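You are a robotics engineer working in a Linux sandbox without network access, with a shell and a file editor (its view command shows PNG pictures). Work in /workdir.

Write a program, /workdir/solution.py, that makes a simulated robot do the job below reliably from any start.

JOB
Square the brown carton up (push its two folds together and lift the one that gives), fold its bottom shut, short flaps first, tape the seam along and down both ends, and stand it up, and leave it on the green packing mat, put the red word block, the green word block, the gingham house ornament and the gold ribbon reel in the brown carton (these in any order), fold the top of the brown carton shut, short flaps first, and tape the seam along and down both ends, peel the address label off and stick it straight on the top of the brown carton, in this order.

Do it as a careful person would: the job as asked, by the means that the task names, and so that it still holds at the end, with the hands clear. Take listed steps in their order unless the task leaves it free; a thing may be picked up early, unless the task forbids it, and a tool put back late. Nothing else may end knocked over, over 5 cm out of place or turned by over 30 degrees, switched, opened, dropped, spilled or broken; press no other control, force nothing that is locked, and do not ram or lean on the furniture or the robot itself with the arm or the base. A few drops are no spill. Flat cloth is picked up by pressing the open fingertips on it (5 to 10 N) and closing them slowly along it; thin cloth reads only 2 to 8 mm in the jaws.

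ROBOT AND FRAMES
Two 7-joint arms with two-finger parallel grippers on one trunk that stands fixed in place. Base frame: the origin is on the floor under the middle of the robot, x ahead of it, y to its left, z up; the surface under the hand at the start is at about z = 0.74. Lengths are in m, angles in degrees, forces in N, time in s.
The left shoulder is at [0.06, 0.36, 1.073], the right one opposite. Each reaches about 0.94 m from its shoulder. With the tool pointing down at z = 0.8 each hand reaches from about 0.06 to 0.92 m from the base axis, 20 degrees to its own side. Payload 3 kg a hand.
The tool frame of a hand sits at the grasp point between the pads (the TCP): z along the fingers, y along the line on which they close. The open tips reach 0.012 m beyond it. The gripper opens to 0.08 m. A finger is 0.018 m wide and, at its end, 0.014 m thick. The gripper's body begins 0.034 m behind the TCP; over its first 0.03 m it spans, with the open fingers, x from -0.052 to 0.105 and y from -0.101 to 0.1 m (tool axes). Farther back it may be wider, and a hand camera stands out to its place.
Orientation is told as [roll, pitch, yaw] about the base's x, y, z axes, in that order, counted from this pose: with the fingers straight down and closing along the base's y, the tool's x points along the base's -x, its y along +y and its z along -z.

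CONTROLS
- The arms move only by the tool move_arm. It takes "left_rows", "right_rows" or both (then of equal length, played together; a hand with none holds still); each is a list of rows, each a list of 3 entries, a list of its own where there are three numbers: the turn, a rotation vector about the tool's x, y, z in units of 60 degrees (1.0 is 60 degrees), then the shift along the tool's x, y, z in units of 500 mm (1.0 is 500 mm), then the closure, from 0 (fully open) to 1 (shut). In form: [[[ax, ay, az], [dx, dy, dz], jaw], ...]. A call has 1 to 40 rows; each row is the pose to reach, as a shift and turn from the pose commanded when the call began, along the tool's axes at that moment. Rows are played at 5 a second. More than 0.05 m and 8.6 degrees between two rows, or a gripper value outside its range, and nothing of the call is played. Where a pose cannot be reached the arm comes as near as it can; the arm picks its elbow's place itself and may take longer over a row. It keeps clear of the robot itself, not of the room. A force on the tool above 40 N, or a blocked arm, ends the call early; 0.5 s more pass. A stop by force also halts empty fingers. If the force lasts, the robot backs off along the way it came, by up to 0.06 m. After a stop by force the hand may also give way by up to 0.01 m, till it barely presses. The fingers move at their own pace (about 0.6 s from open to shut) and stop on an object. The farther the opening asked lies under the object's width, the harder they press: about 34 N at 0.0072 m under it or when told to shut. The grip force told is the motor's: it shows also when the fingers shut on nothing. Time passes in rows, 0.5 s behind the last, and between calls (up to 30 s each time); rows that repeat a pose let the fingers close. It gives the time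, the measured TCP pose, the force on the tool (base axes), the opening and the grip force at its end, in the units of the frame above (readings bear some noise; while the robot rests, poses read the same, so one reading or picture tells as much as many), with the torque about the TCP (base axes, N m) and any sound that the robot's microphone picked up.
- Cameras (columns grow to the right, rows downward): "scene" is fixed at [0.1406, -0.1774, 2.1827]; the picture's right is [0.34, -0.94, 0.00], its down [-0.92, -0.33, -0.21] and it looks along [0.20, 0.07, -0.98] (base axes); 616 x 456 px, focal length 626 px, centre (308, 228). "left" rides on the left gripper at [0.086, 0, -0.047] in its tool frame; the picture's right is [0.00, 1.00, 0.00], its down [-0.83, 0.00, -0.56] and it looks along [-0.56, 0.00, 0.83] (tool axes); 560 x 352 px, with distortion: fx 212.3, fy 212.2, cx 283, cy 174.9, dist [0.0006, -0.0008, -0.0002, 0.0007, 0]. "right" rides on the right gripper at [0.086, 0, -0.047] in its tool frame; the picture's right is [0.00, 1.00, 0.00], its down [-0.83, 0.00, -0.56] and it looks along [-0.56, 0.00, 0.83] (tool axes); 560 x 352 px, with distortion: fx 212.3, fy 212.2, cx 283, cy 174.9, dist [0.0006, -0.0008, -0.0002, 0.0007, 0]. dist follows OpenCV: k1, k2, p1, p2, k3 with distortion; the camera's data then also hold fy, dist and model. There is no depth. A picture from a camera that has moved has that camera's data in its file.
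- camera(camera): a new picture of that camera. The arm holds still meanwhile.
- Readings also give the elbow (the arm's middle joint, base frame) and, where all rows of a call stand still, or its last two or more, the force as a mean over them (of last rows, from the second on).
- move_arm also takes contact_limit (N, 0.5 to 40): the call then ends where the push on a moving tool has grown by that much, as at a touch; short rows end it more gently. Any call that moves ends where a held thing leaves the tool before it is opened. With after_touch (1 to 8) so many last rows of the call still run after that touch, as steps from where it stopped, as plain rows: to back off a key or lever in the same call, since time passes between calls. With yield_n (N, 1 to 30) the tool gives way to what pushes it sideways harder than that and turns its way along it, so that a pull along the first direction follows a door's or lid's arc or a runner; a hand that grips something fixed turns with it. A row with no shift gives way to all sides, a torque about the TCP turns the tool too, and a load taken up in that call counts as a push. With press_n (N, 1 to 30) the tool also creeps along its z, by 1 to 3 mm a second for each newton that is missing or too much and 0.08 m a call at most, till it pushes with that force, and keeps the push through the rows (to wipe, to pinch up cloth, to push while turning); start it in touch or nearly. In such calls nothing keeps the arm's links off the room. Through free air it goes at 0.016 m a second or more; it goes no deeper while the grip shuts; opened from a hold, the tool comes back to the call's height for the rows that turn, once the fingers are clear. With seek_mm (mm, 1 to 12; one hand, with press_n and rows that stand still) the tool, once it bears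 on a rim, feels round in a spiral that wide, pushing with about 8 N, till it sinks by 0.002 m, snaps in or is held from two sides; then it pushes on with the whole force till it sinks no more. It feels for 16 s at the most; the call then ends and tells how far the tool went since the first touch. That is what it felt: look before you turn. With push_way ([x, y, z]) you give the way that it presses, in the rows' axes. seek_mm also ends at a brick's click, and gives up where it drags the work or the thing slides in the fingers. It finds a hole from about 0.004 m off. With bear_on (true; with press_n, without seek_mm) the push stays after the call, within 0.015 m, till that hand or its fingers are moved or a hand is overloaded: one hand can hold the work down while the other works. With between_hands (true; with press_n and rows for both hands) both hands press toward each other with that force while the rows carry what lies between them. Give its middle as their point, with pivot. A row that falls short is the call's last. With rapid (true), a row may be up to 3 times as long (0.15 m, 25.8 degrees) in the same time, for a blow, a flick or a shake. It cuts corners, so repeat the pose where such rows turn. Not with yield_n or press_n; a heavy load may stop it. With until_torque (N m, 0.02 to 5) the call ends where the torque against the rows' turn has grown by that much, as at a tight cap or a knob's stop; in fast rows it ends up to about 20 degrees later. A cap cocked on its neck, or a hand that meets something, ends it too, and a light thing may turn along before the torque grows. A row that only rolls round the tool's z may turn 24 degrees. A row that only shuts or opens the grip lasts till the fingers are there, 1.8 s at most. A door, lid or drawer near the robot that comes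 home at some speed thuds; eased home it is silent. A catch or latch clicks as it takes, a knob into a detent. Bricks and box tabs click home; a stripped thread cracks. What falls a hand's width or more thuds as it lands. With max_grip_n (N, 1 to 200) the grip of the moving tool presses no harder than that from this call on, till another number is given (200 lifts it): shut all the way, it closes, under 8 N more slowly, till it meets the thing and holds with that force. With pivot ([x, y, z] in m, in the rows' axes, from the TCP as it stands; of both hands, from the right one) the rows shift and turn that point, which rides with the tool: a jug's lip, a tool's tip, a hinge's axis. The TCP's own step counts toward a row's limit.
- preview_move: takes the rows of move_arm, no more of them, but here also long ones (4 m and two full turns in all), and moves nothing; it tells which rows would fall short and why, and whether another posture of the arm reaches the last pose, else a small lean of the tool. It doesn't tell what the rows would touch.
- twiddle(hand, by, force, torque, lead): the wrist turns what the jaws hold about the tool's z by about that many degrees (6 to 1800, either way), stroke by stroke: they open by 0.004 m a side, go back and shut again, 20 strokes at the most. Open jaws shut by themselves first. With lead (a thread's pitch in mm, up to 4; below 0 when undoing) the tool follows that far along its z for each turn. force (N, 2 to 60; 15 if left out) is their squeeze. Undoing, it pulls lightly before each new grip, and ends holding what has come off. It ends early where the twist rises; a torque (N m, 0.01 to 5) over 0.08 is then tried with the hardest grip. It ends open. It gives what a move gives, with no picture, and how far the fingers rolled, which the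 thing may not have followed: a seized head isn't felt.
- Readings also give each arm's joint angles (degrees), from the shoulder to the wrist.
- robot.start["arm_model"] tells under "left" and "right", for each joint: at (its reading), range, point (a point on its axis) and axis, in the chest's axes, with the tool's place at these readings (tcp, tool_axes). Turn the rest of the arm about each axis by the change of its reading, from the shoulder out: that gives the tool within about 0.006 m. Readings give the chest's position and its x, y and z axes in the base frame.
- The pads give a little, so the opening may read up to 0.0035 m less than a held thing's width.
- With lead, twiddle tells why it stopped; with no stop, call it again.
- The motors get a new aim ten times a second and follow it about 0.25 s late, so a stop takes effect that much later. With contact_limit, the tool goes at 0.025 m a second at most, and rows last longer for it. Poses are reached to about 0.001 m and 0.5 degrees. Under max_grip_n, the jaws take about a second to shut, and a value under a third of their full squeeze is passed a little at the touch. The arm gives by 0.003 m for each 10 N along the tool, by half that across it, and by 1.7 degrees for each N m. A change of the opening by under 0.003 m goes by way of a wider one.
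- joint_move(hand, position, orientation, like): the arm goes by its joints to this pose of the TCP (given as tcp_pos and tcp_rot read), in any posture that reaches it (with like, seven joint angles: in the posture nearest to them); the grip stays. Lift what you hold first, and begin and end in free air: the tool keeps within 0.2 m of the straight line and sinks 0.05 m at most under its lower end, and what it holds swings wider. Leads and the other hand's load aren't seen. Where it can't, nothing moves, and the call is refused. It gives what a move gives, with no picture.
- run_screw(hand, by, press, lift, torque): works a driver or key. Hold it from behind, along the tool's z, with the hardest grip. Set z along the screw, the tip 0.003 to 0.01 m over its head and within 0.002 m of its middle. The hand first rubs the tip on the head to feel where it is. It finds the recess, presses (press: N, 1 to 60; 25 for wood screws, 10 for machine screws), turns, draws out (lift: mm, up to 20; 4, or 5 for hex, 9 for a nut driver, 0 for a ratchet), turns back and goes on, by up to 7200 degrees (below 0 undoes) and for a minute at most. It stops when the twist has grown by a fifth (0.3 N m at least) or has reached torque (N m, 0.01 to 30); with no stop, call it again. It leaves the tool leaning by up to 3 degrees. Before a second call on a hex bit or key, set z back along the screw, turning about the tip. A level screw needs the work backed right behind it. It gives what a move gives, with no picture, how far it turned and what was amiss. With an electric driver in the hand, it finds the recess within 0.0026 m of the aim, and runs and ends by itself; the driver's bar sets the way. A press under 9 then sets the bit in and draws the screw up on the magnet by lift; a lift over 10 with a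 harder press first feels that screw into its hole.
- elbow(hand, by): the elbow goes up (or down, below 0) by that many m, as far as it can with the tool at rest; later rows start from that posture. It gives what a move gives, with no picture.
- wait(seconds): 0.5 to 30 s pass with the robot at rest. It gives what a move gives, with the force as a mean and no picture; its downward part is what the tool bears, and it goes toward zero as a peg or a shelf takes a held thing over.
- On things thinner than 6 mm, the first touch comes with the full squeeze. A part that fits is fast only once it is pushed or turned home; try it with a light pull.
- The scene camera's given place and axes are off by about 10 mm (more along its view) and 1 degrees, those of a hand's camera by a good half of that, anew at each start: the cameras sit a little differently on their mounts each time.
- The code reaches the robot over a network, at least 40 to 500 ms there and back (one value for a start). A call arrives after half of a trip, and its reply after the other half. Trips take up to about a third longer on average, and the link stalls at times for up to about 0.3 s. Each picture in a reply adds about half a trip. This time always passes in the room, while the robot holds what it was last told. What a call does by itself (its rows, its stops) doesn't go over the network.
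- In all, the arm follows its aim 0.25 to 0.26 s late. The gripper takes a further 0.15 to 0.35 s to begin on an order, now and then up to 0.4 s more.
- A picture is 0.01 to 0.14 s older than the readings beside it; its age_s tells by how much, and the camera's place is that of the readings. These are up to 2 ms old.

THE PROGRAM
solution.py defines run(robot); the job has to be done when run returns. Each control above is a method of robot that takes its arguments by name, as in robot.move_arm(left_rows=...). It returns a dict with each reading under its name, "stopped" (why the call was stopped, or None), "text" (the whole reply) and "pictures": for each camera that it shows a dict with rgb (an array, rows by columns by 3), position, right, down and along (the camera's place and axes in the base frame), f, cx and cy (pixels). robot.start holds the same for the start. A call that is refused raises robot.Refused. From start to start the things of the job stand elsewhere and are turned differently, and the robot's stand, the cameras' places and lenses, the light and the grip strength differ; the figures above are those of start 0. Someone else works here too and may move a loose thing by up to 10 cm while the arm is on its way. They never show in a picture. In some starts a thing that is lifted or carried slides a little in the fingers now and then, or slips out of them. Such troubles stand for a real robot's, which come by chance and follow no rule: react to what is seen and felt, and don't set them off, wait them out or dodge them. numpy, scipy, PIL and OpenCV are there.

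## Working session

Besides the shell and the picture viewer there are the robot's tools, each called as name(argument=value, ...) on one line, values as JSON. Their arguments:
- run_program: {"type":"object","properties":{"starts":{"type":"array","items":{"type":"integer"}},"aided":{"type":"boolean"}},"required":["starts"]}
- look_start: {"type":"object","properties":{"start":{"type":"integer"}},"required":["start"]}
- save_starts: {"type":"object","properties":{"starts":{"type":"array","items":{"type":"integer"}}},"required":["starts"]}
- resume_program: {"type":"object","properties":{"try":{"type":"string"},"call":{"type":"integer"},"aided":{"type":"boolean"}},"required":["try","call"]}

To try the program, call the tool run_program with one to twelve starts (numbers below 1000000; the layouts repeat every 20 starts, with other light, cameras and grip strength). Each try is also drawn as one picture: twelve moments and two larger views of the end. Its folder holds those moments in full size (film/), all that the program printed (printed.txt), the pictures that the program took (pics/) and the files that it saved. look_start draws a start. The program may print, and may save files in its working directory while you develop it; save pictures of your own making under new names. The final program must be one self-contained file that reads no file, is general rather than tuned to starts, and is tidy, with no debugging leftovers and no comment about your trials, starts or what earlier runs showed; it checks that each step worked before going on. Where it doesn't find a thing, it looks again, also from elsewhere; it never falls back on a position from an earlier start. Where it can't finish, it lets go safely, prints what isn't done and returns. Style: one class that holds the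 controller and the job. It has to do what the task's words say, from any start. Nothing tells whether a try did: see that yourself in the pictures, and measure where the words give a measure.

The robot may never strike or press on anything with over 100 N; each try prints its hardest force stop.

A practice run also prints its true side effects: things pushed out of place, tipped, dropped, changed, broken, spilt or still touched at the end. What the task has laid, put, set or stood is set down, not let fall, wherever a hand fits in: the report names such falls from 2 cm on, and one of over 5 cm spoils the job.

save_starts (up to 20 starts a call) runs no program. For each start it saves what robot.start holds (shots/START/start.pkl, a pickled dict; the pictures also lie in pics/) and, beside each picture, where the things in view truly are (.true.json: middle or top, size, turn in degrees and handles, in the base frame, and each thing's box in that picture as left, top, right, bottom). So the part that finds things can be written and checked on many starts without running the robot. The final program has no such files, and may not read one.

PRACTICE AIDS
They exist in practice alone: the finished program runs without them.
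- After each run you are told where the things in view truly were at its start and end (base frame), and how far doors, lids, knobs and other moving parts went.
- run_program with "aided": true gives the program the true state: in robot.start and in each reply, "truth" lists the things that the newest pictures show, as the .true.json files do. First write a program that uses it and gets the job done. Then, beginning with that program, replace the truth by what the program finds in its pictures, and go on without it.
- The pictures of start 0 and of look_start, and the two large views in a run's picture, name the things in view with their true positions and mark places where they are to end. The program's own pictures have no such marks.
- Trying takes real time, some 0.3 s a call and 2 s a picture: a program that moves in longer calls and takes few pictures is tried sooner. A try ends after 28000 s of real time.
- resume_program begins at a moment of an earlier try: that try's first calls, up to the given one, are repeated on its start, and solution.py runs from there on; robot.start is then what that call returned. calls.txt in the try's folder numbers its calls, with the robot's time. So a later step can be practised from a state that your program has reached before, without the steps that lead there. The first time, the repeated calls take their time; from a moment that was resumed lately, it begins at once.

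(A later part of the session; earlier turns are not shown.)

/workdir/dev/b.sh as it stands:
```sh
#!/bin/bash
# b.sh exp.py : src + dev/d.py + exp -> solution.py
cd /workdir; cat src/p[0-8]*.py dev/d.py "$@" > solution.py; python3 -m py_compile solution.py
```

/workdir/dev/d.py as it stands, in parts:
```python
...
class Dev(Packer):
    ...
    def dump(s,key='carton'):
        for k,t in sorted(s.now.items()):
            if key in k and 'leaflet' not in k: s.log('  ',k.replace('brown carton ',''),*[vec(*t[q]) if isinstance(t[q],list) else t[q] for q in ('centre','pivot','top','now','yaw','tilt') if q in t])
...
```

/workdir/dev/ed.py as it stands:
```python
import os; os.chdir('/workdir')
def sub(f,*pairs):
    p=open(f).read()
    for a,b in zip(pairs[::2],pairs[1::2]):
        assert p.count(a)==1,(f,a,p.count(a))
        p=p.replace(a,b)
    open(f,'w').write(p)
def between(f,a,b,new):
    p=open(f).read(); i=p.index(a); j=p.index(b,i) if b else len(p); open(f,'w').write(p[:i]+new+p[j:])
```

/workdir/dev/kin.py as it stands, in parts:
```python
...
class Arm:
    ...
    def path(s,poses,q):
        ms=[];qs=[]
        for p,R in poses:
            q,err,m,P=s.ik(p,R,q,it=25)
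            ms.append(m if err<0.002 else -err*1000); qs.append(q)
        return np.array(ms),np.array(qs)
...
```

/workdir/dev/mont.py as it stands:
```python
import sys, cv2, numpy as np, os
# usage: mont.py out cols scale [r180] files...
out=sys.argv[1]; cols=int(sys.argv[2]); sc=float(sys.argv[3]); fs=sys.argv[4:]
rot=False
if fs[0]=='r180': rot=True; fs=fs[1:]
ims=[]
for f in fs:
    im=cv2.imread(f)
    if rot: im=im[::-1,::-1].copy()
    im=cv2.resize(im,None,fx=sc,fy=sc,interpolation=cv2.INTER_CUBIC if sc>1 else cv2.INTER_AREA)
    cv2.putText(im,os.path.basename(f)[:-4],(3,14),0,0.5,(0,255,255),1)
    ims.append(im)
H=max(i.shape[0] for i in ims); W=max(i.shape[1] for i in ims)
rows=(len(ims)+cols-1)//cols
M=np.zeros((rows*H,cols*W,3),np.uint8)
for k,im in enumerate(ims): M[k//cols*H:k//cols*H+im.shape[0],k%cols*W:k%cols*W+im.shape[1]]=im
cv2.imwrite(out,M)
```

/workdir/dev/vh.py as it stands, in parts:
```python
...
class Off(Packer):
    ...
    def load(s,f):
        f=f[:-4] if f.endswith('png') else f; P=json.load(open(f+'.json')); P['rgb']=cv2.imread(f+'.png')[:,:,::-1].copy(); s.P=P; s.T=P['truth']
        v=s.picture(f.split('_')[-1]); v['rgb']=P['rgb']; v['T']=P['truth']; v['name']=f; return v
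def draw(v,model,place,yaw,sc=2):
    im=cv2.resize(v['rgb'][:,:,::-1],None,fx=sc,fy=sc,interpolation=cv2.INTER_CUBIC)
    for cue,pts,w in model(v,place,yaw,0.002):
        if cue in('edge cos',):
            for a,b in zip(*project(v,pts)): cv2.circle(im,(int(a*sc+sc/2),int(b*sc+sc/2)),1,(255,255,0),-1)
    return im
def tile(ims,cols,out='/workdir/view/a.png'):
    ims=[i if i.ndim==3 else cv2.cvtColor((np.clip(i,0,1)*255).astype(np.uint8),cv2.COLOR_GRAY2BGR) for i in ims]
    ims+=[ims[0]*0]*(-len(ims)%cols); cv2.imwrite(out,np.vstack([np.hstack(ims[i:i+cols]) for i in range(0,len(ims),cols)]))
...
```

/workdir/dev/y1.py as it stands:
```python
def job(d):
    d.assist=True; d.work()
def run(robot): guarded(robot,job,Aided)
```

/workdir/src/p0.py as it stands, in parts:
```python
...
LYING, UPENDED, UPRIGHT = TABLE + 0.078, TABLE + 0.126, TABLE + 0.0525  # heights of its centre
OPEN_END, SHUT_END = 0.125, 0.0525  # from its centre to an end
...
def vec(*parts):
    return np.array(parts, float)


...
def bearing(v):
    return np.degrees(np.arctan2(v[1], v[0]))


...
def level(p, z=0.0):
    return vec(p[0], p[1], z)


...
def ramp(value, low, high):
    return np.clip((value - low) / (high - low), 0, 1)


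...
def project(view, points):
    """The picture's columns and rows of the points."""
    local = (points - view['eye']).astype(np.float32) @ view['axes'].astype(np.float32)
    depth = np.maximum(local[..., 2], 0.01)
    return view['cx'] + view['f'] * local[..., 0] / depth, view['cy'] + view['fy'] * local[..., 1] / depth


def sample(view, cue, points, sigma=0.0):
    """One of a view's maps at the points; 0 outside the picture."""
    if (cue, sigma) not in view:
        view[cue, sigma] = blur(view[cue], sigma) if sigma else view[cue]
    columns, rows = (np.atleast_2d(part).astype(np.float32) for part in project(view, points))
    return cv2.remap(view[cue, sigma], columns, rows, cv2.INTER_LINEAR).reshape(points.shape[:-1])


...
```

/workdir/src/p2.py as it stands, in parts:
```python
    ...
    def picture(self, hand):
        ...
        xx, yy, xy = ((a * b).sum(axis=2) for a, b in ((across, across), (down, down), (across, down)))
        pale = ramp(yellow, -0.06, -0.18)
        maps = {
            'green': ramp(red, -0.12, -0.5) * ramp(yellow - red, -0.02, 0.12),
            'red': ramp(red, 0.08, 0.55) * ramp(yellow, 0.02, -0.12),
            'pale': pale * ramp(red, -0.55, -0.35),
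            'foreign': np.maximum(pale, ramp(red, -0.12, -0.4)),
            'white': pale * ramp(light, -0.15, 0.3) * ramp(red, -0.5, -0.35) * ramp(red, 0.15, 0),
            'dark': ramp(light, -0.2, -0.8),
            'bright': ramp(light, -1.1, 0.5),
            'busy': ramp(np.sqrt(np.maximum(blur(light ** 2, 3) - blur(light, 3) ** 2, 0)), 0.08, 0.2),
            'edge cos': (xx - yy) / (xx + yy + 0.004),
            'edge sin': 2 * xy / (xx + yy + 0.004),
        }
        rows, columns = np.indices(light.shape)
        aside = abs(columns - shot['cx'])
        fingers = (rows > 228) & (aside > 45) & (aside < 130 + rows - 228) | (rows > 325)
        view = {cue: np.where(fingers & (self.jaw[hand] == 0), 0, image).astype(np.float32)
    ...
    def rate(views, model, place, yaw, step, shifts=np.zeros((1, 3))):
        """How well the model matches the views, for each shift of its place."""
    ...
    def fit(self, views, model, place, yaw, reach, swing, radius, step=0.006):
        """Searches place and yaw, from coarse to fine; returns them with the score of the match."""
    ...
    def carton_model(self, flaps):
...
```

```bash
cd /workdir; cat dev/vh.py dev/v6.py; ls runs/06[12]_*/look_* | wc -l; grep -h "carton" runs/062_start47/log.txt | cut -c1-150
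```

```text
import sys,glob,json,time,os; sys.path.insert(0,'/workdir')
from solution import *
np.set_printoptions(precision=1,suppress=True,linewidth=200)
class Off(Packer):
    def __init__(s): s.mount={h:np.zeros(6) for h in HANDS}; s.jaw={h:0 for h in HANDS}; s.things={}; s.T={}
    def call(s,c,camera): return {'pictures':{camera:s.P}}
    def load(s,f):
        f=f[:-4] if f.endswith('png') else f; P=json.load(open(f+'.json')); P['rgb']=cv2.imread(f+'.png')[:,:,::-1].copy(); s.P=P; s.T=P['truth']
        v=s.picture(f.split('_')[-1]); v['rgb']=P['rgb']; v['T']=P['truth']; v['name']=f; return v
def draw(v,model,place,yaw,sc=2):
    im=cv2.resize(v['rgb'][:,:,::-1],None,fx=sc,fy=sc,interpolation=cv2.INTER_CUBIC)
    for cue,pts,w in model(v,place,yaw,0.002):
        if cue in('edge cos',):
            for a,b in zip(*project(v,pts)): cv2.circle(im,(int(a*sc+sc/2),int(b*sc+sc/2)),1,(255,255,0),-1)
    return im
def tile(ims,cols,out='/workdir/view/a.png'):
    ims=[i if i.ndim==3 else cv2.cvtColor((np.clip(i,0,1)*255).astype(np.uint8),cv2.COLOR_GRAY2BGR) for i in ims]
    ims+=[ims[0]*0]*(-len(ims)%cols); cv2.imwrite(out,np.vstack([np.hstack(ims[i:i+cols]) for i in range(0,len(ims),cols)]))
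def err(p,y,tp,ty,per=360): return '(%4.1f %4.1f %4.1f)'%(*((p-tp)[:2]*1000),wrap(y-ty,per))
from vh import *
ims=[]
for f,z,dep,c,yaw,fl in (('043_start0/p004_right',UPENDED,OPEN_END,(.49,-.14),-90,(-45,-45,0,0)),('043_start0/p042_right',UPENDED,OPEN_END,(.54,-.13),-145,(45,45,90,90)),('044_start0/p031_right',LYING,SHUT_END,(.49,-.14),-90,(0,0,0,0)),('051_start0/p075_right',UPRIGHT,SHUT_END,(.52,-.15),-88,(-45,-45,90,90))):
    o=Off(); v=o.load('/workdir/runs/'+f); o.centre=vec(*c,z); o.u=heading(yaw); o.depth=dep; o.flaps=dict(zip([(l,h) for l in (True,False) for h in HANDS],fl))
    t=time.time(); r=o.fit_carton([v],0.03,10,{True:20,False:9}); print(r[0],r[1]*1000,r[2],list(r[3].values()),time.time()-t)
    ims.append(draw(v,o.carton_model(r[3]),r[1],r[2],sc=1.5))
tile(ims,2)
96
#109   carton 0.64 0.64 [0.454,-0.141] -78 moved [0.,-2.] [-3, -9, -1, -1] err [-0.8,-0.6] 0.3 [0, 0, 0, 0] w90
#125   carton 0.62 0.62 [0.489,-0.139] -89 moved [-1.,1.] [-4, -8, -1, -3] err [-1.6,-0.1] 0.2 [0, 0, 0, 0] w90
#141   carton 0.80 0.80 [0.491,-0.14] -89 moved [1.,-0.] [0, -4, -3, -3] err [-0.1,-0.3] 0.2 [0, 0, 0, 0] w90
#153   carton 0.79 0.79 [0.497,-0.143] -83 moved [6.,-2.] [-52, -47, -6, -1] err [2.3,-2.8] -1.4 [-48, -47, 0, 0] w93
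#165   carton 1.00 1.00 [0.496,-0.142] -81 moved [1.,-2.] [-51, -44, 91, 90] err [0.7,-1.2] 0.8 [-48, -47, 92, 91] w90
#181   carton 1.03 1.03 [0.54,-0.129] -144 moved [0.,1.] [-48, -48, 92, 88] err [0.3,-0.3] 0.5 [-48, -47, 92, 91] w90
#193   carton 0.74 0.74 [0.538,-0.129] -144 moved [-2.,0.] [49, 50, 90, 85] err [-0.6,-1.3] 0.5 [49, 50, 91, 91] w90
#300   carton 0.61 0.61 [0.54,-0.129] -145 moved [1.,-2.] [104, 91, 84, 82] err [-0.4,-0.6] 0.8 [90, 90, 91, 91] w89
#316   carton 0.63 0.63 [0.491,-0.139] -90 moved [1.,1.] [96, 90, 84, 90] err [-0.1,1.4] -0.6 [90, 90, 91, 91] w89
#332   carton 0.81 0.81 [0.491,-0.139] -90 moved [1.,1.] [-1, -9, -1, -3] err [1.4,1.] -0.1 [1, 1, 0, 0] w89
#348   carton 0.84 0.84 [0.511,-0.138] -90 moved [0.,2.] [0, -1, 0, -3] err [0.1,0.9] -0.3 [1, 1, 0, 0] w89
#360   carton 0.93 0.93 [0.511,-0.14] -85 moved [0.,-1.] [-49, -46, -3, -2] err [0.6,-1.] 0.0 [-46, -47, 0, 0] w89
#372   carton 0.97 0.97 [0.511,-0.139] -85 moved [-0.,0.] [-48, -40, -50, -49] err [0.6,-0.4] 0.3 [-46, -47, -47, -47] w89
#389   carton 0.98 0.98 [0.51,-0.138] -85 moved [0.,-0.] [-48, 38, -50, -49] err [0.4,-0.2] -0.1 [-46, -47, -47, -47] w89
#410   carton 0.96 0.96 [0.511,-0.139] -85 moved [1.,-1.] [-49, -38, -50, -49] err [0.9,-0.7] 0.2 [-46, -47, -47, -47] w89
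#431   carton 0.95 0.95 [0.513,-0.144] -85 moved [3.,-6.] [-48, -38, -49, -50] err [0.5,0.1] 0.1 [-46, -47, -47, -47] w89
#452   carton 0.97 0.97 [0.513,-0.145] -85 moved [0.,0.] [-48, -38, -49, -49] err [0.5,-0.1] 0.1 [-46, -47, -47, -47] w89
#473   carton 0.94 0.94 [0.514,-0.145] -85 moved [1.,-0.] [-49, -39, -49, -49] err [0.9,-0.2] 0.3 [-46, -47, -47, -47] w89
#485   carton 0.97 0.97 [0.514,-0.146] -84 moved [1.,-1.] [-49, -45, 93, 90] err [1.5,-1.3] 0.0 [-46, -47, 92, 91] w89
#501   carton 1.00 1.00 [0.54,-0.131] -144 moved [0.,-1.] [-46, -49, 92, 90] err [-0.1,-0.8] -0.2 [-46, -47, 92, 91] w89
#513   carton 0.69 0.69 [0.54,-0.13] -143 moved [0.,-0.] [47, 49, 92, 87] err [0.,-0.4] 0.7 [48, 49, 92, 91] w89
#618   carton 0.59 0.59 [0.541,-0.131] -143 moved [1.,-2.] [104, 91, 84, 82] err [-0.7,0.1] 0.6 [90, 90, 92, 91] w89
#634   carton 0.64 0.64 [0.501,-0.127] -89 moved [1.,-2.] [90, 85, 87, 87] err [-0.4,-2.3] 0.1 [90, 90, 92, 91] w89
#654   carton 0.65 0.65 [0.501,-0.127] -89 moved [-0.,-2.] [90, 66, 83, 84] err [-0.4,-2.4] 0.2 [90, 90, 92, 91] w89
#674   carton 0.66 0.66 [0.501,-0.127] -89 moved [-0.,-2.] [90, 66, 84, 85] err [-0.4,-2.2] 0.1 [90, 90, 92, 91] w89
#694   carton 0.69 0.69 [0.501,-0.127] -89 moved [0.,-2.] [90, 67, 84, 85] err [0.,-2.2] 0.2 [90, 90, 92, 91] w89
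```

```bash
cd /workdir/dev; cat > v9.py <<'E'
from vh import *
import pickle, multiprocessing as mp
ANG=np.arange(-69,104,3)
def views_of(f):
    L=pickle.load(open(f,'rb')); d=os.path.dirname(f); o=Off(); vs=[]
    for n in range(L['n'][0]+1,L['n'][1]+1):
        for g in glob.glob(d+'/p%03d_*.png'%n):
            P=json.load(open(g[:-4]+'.json')); h=g[:-4].split('_')[-1]; o.mount[h]=vec(*P['mount']); o.jaw[h]=P['jaw']; vs.append(o.load(g))
    o.centre,o.u,o.flaps,o.depth=L['centre'],L['u'],L['flaps'],L['depth']
    return o,vs[-2:],L
def one(f):
    o,vs,L=views_of(f)
    if not L['true']: return None
    tf=L['true'][2]
    place,yaw,sc=o.fit(vs,o.carton_model(tf),level(L['true'][0]),bearing(L['true'][1]),0.006,2,0.13,0.004)
    out={}
    for k in tf:
        rows=[]
        for a in ANG:
            m=o.carton_model({**tf,k:a})
            rows.append([o.rate(vs,m,place,yaw,st)[0] for st in (0.004,0.002)]+[np.mean([len(m(v,place,yaw,0.002)[0][1]) for v in vs])/250])
        out[k]=np.array(rows)
    return f,tf,out,sc
if __name__=='__main__':
    with mp.Pool(2) as p: R=[r for r in p.map(one,sorted(glob.glob('/workdir/runs/06[12]_*/look_*.pkl'))) if r]
    pickle.dump(R,open('curves.pkl','wb')); print(len(R))
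E
time OMP_NUM_THREADS=1 python3 v9.py; cat > v10.py <<'E'
import pickle,numpy as np
from v9 import ANG
R=pickle.load(open('curves.pkl','rb'))
for col in (0,1):
  for base in (0,0.1,0.2,0.3,0.4,0.5):
    bad=[];mar=[]
    for f,tf,out,sc in R:
        for k,c in out.items():
            if not k[0] and min(tf[(True,h)] for h in('left','right'))>80: continue
            s=c[:,col]-base*c[:,2]; ok=(ANG<=(93 if k[0] else 104)); s=np.where(ok,s,-9); near=abs(ANG-tf[k])<12
            m=s[near].max()-s[~near].max(); mar.append(m)
            if m<0: bad.append('%s%s:%d>%d(%d)'%('SL'[k[0]],k[1][0],tf[k],ANG[s.argmax()],m*1000))
    print(col,base,len(bad),len(mar),np.percentile(mar,[0,2,10,50]).round(3),' '.join(bad[:14]))
E
python3 v10.py
```

```text
96
0 0 45 356 [-0.1 -0.  -0.   0. ] Lr:0>-12(0) Lr:0>-21(0) Lr:0>-21(-1) Lr:0>-66(-4) Lr:-47>39(-12) Lr:0>-18(-1) Lr:0>-27(-2) Lr:-47>39(-8) Sr:91>-18(0) Ll:90>60(0) Ll:90>-12(-26) Lr:90>36(-44) Lr:1>-24(-1) Lr:-47>36(-21)
0 0.1 42 356 [-0. -0. -0.  0.] Lr:0>-12(0) Lr:0>-21(0) Lr:0>-21(-1) Lr:0>-66(-4) Lr:-47>39(-14) Lr:0>-18(-1) Lr:0>-27(-2) Lr:-47>39(-8) Ll:90>60(-16) Lr:90>72(-3) Ll:90>-12(0) Lr:90>36(-25) Lr:1>-24(-1) Lr:-47>36(-21)
0 0.2 39 356 [-0. -0. -0.  0.] Lr:0>-12(0) Lr:0>-21(0) Lr:0>-21(-1) Lr:0>-66(-5) Lr:-47>39(-17) Lr:0>-18(-1) Lr:0>-27(-2) Lr:-47>39(-9) Ll:90>60(-16) Lr:90>72(-8) Lr:90>69(-11) Lr:1>-24(-1) Lr:-47>36(-21) Lr:-47>39(-25)
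0 0.3 41 356 [-0. -0. -0.  0.] Lr:0>-12(0) Lr:0>-21(0) Lr:0>-21(-1) Lr:0>-66(-5) Lr:-47>39(-20) Lr:0>-18(-1) Lr:0>-27(-2) Lr:-47>39(-9) Ll:90>60(-14) Lr:90>72(-5) Lr:90>69(-5) Lr:1>-24(-1) Lr:-47>36(-22) Lr:-47>39(-25)
0 0.4 36 356 [-0. -0. -0.  0.] Lr:0>-12(0) Lr:50>90(-2) Lr:0>-21(0) Lr:0>-21(-1) Lr:0>-66(-6) Lr:-47>39(-23) Lr:50>90(-1) Lr:0>-18(-1) Lr:0>-27(-2) Lr:-47>39(-10) Ll:90>63(-13) Lr:90>72(-3) Lr:1>-24(-1) Lr:-47>36(-22)
0 0.5 45 356 [-0. -0. -0.  0.] Lr:0>-12(0) Lr:50>90(-13) Lr:0>-21(0) Lr:0>-21(-1) Lr:-46>42(-2) Lr:0>-66(-6) Lr:-47>39(-26) Lr:50>90(-15) Lr:50>90(-14) Lr:50>90(-5) Lr:0>-18(-1) Lr:0>-27(-2) Lr:-47>39(-10) Lr:50>72(-1)
1 0 47 356 [-0.1 -0.  -0.   0. ] Lr:0>-15(0) Lr:0>-24(0) Lr:0>-24(-1) Lr:0>-66(-8) Lr:0>-12(0) Lr:-47>39(-12) Lr:0>-18(-1) Lr:0>-27(-3) Lr:-47>39(-4) Sr:91>-18(-3) Ll:90>60(-3) Ll:90>-12(-23) Lr:90>36(-44) Lr:1>-27(-1)
1 0.1 43 356 [-0. -0. -0.  0.] Lr:0>-15(0) Lr:0>-24(0) Lr:0>-24(-1) Lr:0>-66(-9) Lr:0>-12(0) Lr:-47>39(-15) Lr:0>-18(-1) Lr:0>-27(-3) Lr:-47>39(-4) Ll:90>60(-19) Lr:90>72(-4) Ll:90>21(-2) Lr:90>36(-25) Lr:1>-27(-1)
1 0.2 39 356 [-0. -0. -0.  0.] Lr:0>-15(0) Lr:0>-24(0) Lr:0>-24(-1) Lr:0>-66(-9) Lr:0>-12(0) Lr:-47>39(-17) Lr:0>-18(-1) Lr:0>-27(-3) Lr:-47>39(-5) Ll:90>60(-18) Lr:90>72(-9) Lr:90>69(-13) Lr:1>-27(-1) Lr:-47>36(-18)
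1 0.3 40 356 [-0. -0. -0.  0.] Lr:0>-15(0) Lr:0>-24(0) Lr:0>-24(-1) Lr:0>-66(-9) Lr:0>-12(0) Lr:-47>39(-20) Lr:0>-18(-1) Lr:0>-27(-3) Lr:-47>39(-5) Ll:90>60(-17) Lr:90>72(-6) Lr:90>69(-7) Lr:1>-27(-1) Lr:-47>36(-18)
1 0.4 36 356 [-0. -0. -0.  0.] Lr:0>-15(0) Lr:0>-24(0) Lr:0>-24(-1) Lr:0>-66(-10) Lr:0>-12(0) Lr:-47>39(-23) Lr:50>90(-3) Lr:50>90(-2) Lr:0>-18(-1) Lr:0>-27(-3) Lr:-47>39(-5) Ll:90>60(-15) Lr:90>72(-4) Lr:90>69(0)
1 0.5 42 356 [-0. -0. -0.  0.] Lr:0>-15(0) Lr:50>90(-9) Lr:0>-24(0) Lr:0>-24(-1) Lr:0>-66(-10) Lr:0>-12(0) Lr:-47>39(-26) Lr:50>90(-17) Lr:50>90(-16) Lr:50>90(-6) Lr:0>-18(-1) Lr:0>-27(-3) Lr:-47>39(-6) Ll:90>60(-13)
real	1m0.061s
user	1m47.857s
sys	0m1.263s
```

```bash
cd /workdir/dev; cat > v11.py <<'E'
import pickle,numpy as np
from v9 import ANG,bearing
R=pickle.load(open('curves.pkl','rb'))
for f,tf,out,sc in R:
    L=pickle.load(open(f,'rb'))
    if not L['spans']: continue
    o=[]
    for k,c in out.items():
        span=L['spans'][0 if k[0] else 1]
        if span<20: continue
        e=L['flaps'][k]; r=[]
        for pen in (0,0.0002,0.0005):
            s=c[:,1]-0.1*c[:,2]-pen*abs(ANG-e); s=np.where((ANG<=(93 if k[0] else 104))&(abs(ANG-e)<=span),s,-9); near=abs(ANG-tf[k])<10
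            r.append('%d(%d)'%(ANG[s.argmax()],1000*(s[near].max()-s[~near].max())))
        o.append('%s%s %d:%s'%('SL'[k[0]],k[1][0],tf[k],','.join(r)))
    print(f[-20:-4].replace('/look',''),int(bearing(L['u'])),' '.join(o))
E
python3 v11.py | sort -k3,4 | cut -c1-190
```

```text
start51_407 -86 Ll -46:-48(37),-48(39),-48(42) Lr -47:-45(1),-45(3),-48(6) Sl -47:-48(41),-48(44),-48(47) Sr -47:-48(39),-48(42),-48(45)
start51_457 -86 Ll -46:-48(38),-48(40),-48(42) Lr -47:-36(-1),-45(0),-45(3) Sl -47:-48(41),-48(44),-48(47) Sr -47:-48(35),-48(38),-48(41)
start51_432 -86 Ll -46:-48(42),-48(43),-48(46) Lr -47:-45(2),-45(4),-45(7) Sl -47:-48(40),-48(43),-48(46) Sr -47:-48(40),-48(43),-48(46)
start54_149 -90 Ll -46:-48(43),-48(50),-48(61) Lr -47:-48(5),-48(7),-48(9)
start51_354 -91 Ll -46:-48(48),-48(49),-48(52) Lr -47:-48(6),-48(8),-48(10)
start47_385 -85 Ll -46:-48(71),-48(73),-48(75) Lr -47:39(-23),39(-7),-42(3) Sl -47:-51(26),-51(28),-51(30) Sr -47:-48(23),-48(26),-48(29)
start47_356 -90 Ll -46:-48(74),-48(81),-48(83) Lr -47:-45(5),-45(7),-45(10)
start50_150 -90 Ll -47:-48(40),-48(46),-48(51) Lr -48:-48(12),-48(13),-48(16)
start54_355 -91 Ll -47:-48(41),-48(48),-48(57) Lr -47:-48(4),-48(7),-48(11)
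start51_151 -90 Ll -47:-48(79),-48(82),-48(85) Lr -47:-48(14),-48(15),-48(18)
start42_125 -90 Ll -47:-51(32),-51(34),-51(37) Lr -47:-48(12),-48(14),-48(16)
start49_149 -90 Ll -47:-51(51),-51(54),-51(56) Lr -47:-48(3),-48(4),-48(7)
start47_149 -90 Ll -48:-51(35),-51(41),-51(48) Lr -47:-48(11),-48(12),-48(15)
start45_125 -89 Ll -48:-51(45),-51(50),-51(58) Lr -46:-45(11),-45(12),-45(15)
start45_165 -144 Ll 47:48(63),48(66),48(69) Lr 49:51(46),48(51),48(58)
start47_509 -144 Ll 48:48(78),48(79),48(82) Lr 49:48(48),48(53),48(60)
start49_219 -145 Ll 49:48(47),48(49),48(51) Lr 50:51(37),51(41),51(47) Sl 92:90(13),90(15),90(17) Sr 91:87(8),87(9),87(11)
start54_189 -144 Ll 49:48(50),48(52),48(56) Lr 50:51(36),51(41),51(47)
start49_249 -145 Ll 49:48(52),48(54),48(56) Lr 50:51(42),51(46),51(52) Sl 92:93(10),93(13),93(16) Sr 91:87(9),87(10),90(12)
start49_189 -145 Ll 49:48(54),48(56),48(60) Lr 50:51(33),51(38),51(44)
start49_279 -144 Ll 49:48(59),48(61),48(64) Lr 50:51(46),51(50),51(57) Sl 92:90(13),90(15),93(18) Sr 91:90(8),90(10),90(13)
start51_191 -144 Ll 49:48(60),48(63),48(66) Lr 48:51(36),51(40),51(47)
start50_190 -144 Ll 49:48(64),48(66),48(69) Lr 49:51(58),51(62),51(67)
start47_189 -145 Ll 49:51(58),48(59),48(60) Lr 50:51(39),51(44),51(50)
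start54_507 -145 Ll 50:48(57),48(58),48(59) Lr 48:51(52),51(60),51(70)
start42_165 -144 Ll 50:48(74),48(75),48(76) Lr 50:54(27),54(30),54(32)
start54_651 -91 Ll 90:21(-3),93(9),93(17) Lr 90:69(-32),69(-28),69(-22) Sl 90:45(-2),93(1),93(3) Sr 91:102(0),93(1),93(3)
start47_614 -144 Ll 90:60(-16),60(-11),60(-5) Lr 90:93(6),93(8),93(10)
start47_296 -145 Ll 90:60(-19),60(-14),60(-7) Lr 90:72(-4),72(-2),93(1)
start47_650 -89 Ll 90:93(10),93(12),93(15) Lr 90:66(-25),66(-20),66(-14) Sl 92:102(0),93(1),93(4) Sr 91:102(0),99(0),93(3)
start47_670 -89 Ll 90:93(11),93(13),93(16) Lr 90:66(-31),66(-27),66(-20) Sl 92:102(0),93(1),93(4) Sr 91:102(0),96(0),93(3)
start51_294 -144 Ll 90:93(2),93(7),93(14) Lr 90:75(-14),75(-12),75(-10)
start54_615 -145 Ll 90:93(5),93(9),93(15) Lr 90:72(-8),72(-6),72(-2)
start54_295 -144 Ll 90:93(6),93(10),93(17) Lr 90:93(24),93(27),93(30)
start47_690 -89 Ll 90:93(7),93(9),93(12) Lr 90:66(-28),66(-24),66(-17) Sl 92:102(0),93(1),93(4) Sr 91:102(0),96(0),93(2)
start54_367 -85 Sl -47:-48(42),-48(43),-48(46) Sr -48:-48(42),-48(43),-48(46)
start51_366 -85 Sl -47:-48(46),-48(48),-48(50) Sr -47:-48(35),-48(37),-48(39)
start47_368 -85 Sl -47:-51(24),-51(25),-51(26) Sr -47:-48(14),-48(16),-48(18)
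start54_479 -85 Sl 90:87(46),87(48),90(51) Sr 91:90(59),90(61),90(63)
start51_163 -83 Sl 92:90(64),90(66),90(69) Sr 91:90(49),90(51),90(53)
start42_137 -83 Sl 92:90(68),90(69),90(72) Sr 93:90(36),90(38),90(40)
start49_161 -83 Sl 92:90(70),90(72),90(74) Sr 91:90(29),90(31),90(34)
start47_161 -82 Sl 92:90(73),90(75),90(77) Sr 91:90(54),90(56),90(59)
start47_481 -85 Sl 92:93(57),93(58),93(60) Sr 91:90(67),90(68),90(71)
start50_162 -82 Sl 93:93(62),93(63),93(65) Sr 91:90(45),90(47),90(50)
start54_161 -84 Sl 93:93(64),93(65),93(67) Sr 90:90(52),90(55),90(58)
start45_137 -82 Sl 94:93(58),93(59),93(60) Sr 89:87(52),87(54),87(57)
```

```bash
cd /workdir; ls runs/062_start47/p29[7-9]* runs/062_start47/p300*png runs/062_start54/p61[6-9]*png runs/062_start51/p29[5-8]*png; python3 dev/mont.py view/a.png 2 1.3 runs/062_start47/p298_left.png runs/062_start47/p300_right.png runs/062_start54/p617_left.png runs/062_start54/p619_right.png runs/062_start51/p296_left.png runs/062_start51/p298_right.png
```

```text
runs/062_start47/p298_left.json
runs/062_start47/p298_left.png
runs/062_start47/p300_right.png
runs/062_start51/p296_left.png
runs/062_start51/p298_right.png
runs/062_start54/p617_left.png
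runs/062_start54/p619_right.png
```

View /workdir/view/a.png

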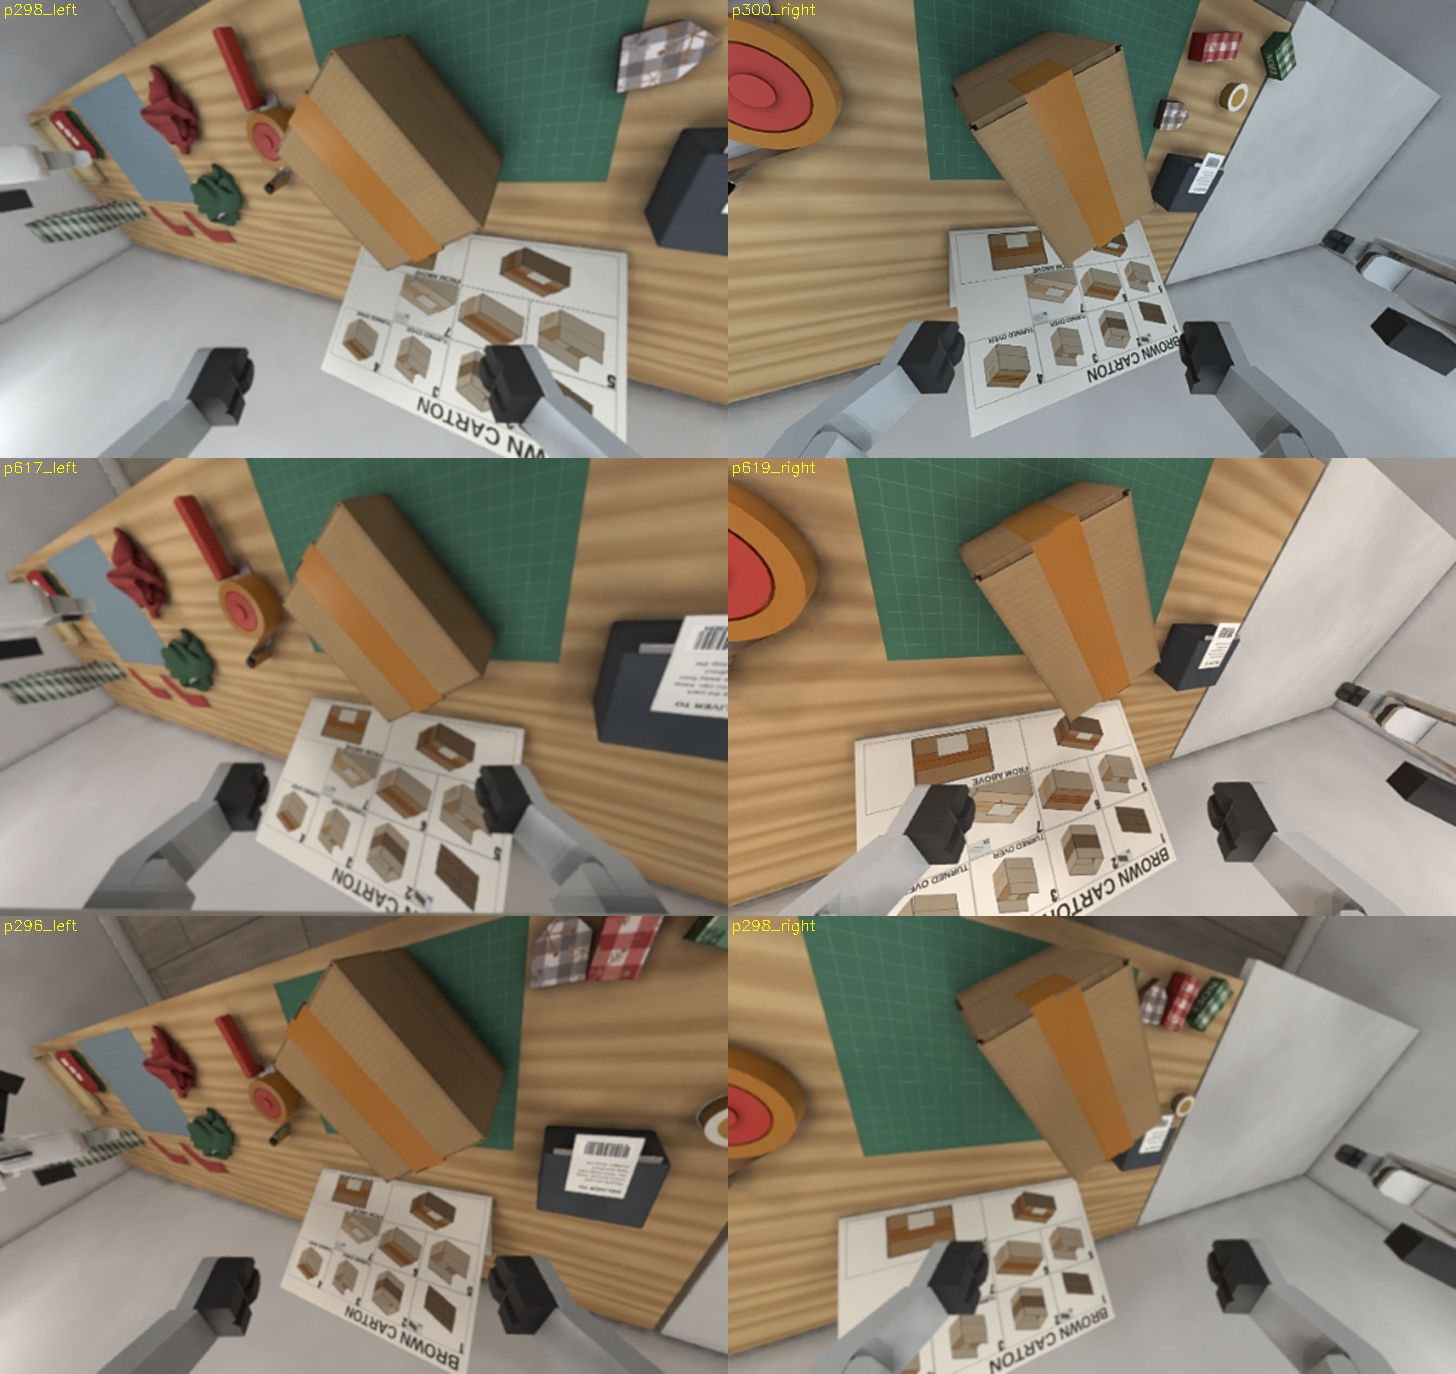

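```bash
cd /workdir; PYTHONPATH=dev python3 - <<'E'
from ed import *
sub('src/p2.py',"""            'dark': ramp(light, -0.2, -0.8),
""","""            'orange': red + yellow,
            'dark': ramp(light, -0.2, -0.8),
""")
E
dev/b.sh dev/y1.py; cd dev; cat > v12.py <<'E'
from v9 import *
for f in sorted(glob.glob('/workdir/runs/06[12]_*/look_*.pkl')):
    L=pickle.load(open(f,'rb'))
    if not L['true'] or L['centre'][2]==LYING or L['true'][2][True,'left']<40: continue
    o,vs,L=views_of(f); c,u,fl=L['true']; w=np.cross(Z,u)
    seam=c+SHUT_END*Z+np.outer(np.linspace(-0.1,0.1,9),u); out=[]
    for v in vs:
        a,b,d=(sample(v,'orange',seam+k*w,1.5) for k in (0,0.048,-0.048)); out.append((100*(a-np.maximum(b,d))).round().astype(int))
    print(f[-20:-4].replace('/look',''),int(fl[True,'left']),*out)
E
python3 v12.py
```

```text
start42_165 50 [ -1  -7  -8 -17  -6  -7  -3   0   0] [ -3  -1  -2  12  43 -43  -2   0   1]
start45_165 47 [ 0 -4 -4 -9 -7 -8 -1 -1  0] [ -4  -1  -1  13  36 -36   0   0   2]
start49_189 49 [  1  -7 -10 -19  -8  -6  -2   0   0] [ -3  -2  -2   9  42 -30  -2   0   0]
start49_219 49 [  0  -8  -9 -19  -7  -7  -2   0   0] [ -2  -2  -2  12  39 -35  -2   0   1]
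start49_249 49 [  0  -5 -12 -18 -10  -6  -3   0   0] [ -2  -1  -3  10  40 -38  -1  -1   1]
start49_279 49 [  1  -5 -10 -22  -9  -6  -1   0   0] [ -2  -1  -2  11  38 -32  -1  -1   0]
start50_190 49 [  0  -8 -14 -12  -6  -5  -1   0   0] [ -3  -1  -1  12  41 -40   0   1   0]
start47_189 49 [ -1  -7 -10  -9  -2  -1  -4  -1   0] [ -4  -2  -2  10  24 -39  -2  -1  -1]
start47_296 90 [51 50 53 56 57 51 38 26 33] [58 55 55 54 53 49 49 47 49]
start47_312 90 [14 35 51 58 60 55 43 18  1] [17 32 45 51 52 44 30  8 -9]
start47_509 48 [-2 -5 -6 -9 -4 -6 -4 -4 -1] [ -3  -1  -2  10  26 -19  -2  -1   0]
start47_614 90 [53 49 53 56 53 45 25 11 20] [54 55 55 52 51 49 47 46 46]
start47_630 90 [16 34 48 56 57 56 48 24  7] [17 25 39 48 50 47 36 18  2]
start47_650 90 [17 36 49 54 54 46 36 22 11] [16 25 40 49 52 48 36 18  0]
start47_670 90 [17 36 49 54 53 47 35 21 10] [18 25 40 48 51 47 37 18  1]
start47_690 90 [17 36 49 54 53 46 36 21 11] [17 25 40 48 52 47 37 18  0]
start51_191 49 [  1  -9 -14 -26 -14 -13  -9  -5  -1] [ -7  -2  -2   4  42 -43  -3  -1   2]
start51_294 90 [45 45 48 53 56 55 52 50 58] [55 52 50 50 49 53 58 62 66]
start51_310 90 [-12  -1  22  41  53  54  44  26   9] [-7 -7  3 22 41 52 53 46 23]
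start54_189 49 [  0  -8 -12 -15 -10 -10  -3  -1   0] [ -2  -1  -2  13  44 -30  -1  -1   0]
start54_295 90 [50 50 54 56 56 51 40 32 39] [53 55 55 55 56 56 58 60 63]
start54_311 90 [10 30 46 55 56 53 41 18  2] [ 7 22 39 49 56 54 45 31 14]
start54_507 50 [ -2  -9 -11 -17 -12 -17  -5  -1   0] [ -2  -2  -2  40  30 -19  -1  -1   2]
start54_615 90 [53 50 52 54 52 47 33 25 33] [53 54 54 53 52 55 56 60 60]
start54_631 90 [23 38 50 57 57 55 42 13 -3] [17 25 39 48 53 53 47 32 15]
start54_651 90 [ 9 38 49 55 53 45 30 14  2] [16 25 37 48 54 55 47 33 16]
```

```bash
cd /workdir/dev; cat > v13.py <<'E'
from v9 import *
ims=[]
for f in ('062_start47/look_312','062_start47/look_630'):
    o,vs,L=views_of('/workdir/runs/'+f+'.pkl'); c,u,fl=L['true']; w=np.cross(Z,u); print(c,u*100)
    seam=c+SHUT_END*Z+np.outer(np.linspace(-0.1,0.1,9),u)
    for v in vs:
        im=draw(v,o.carton_model(fl),level(c),bearing(u),1.3)
        for k in (0,0.048,-0.048):
            for a,b in zip(*project(v,seam+k*w)): cv2.circle(im,(int(a*1.3),int(b*1.3)),2,(0,0,255),-1)
        ims.append(im)
tile(ims,2)
E
python3 v13.py
```

```text
[ 0.5 -0.1  0.9] [   0. -100.    0.]
[ 0.5 -0.1  0.8] [   1. -100.    0.]
```

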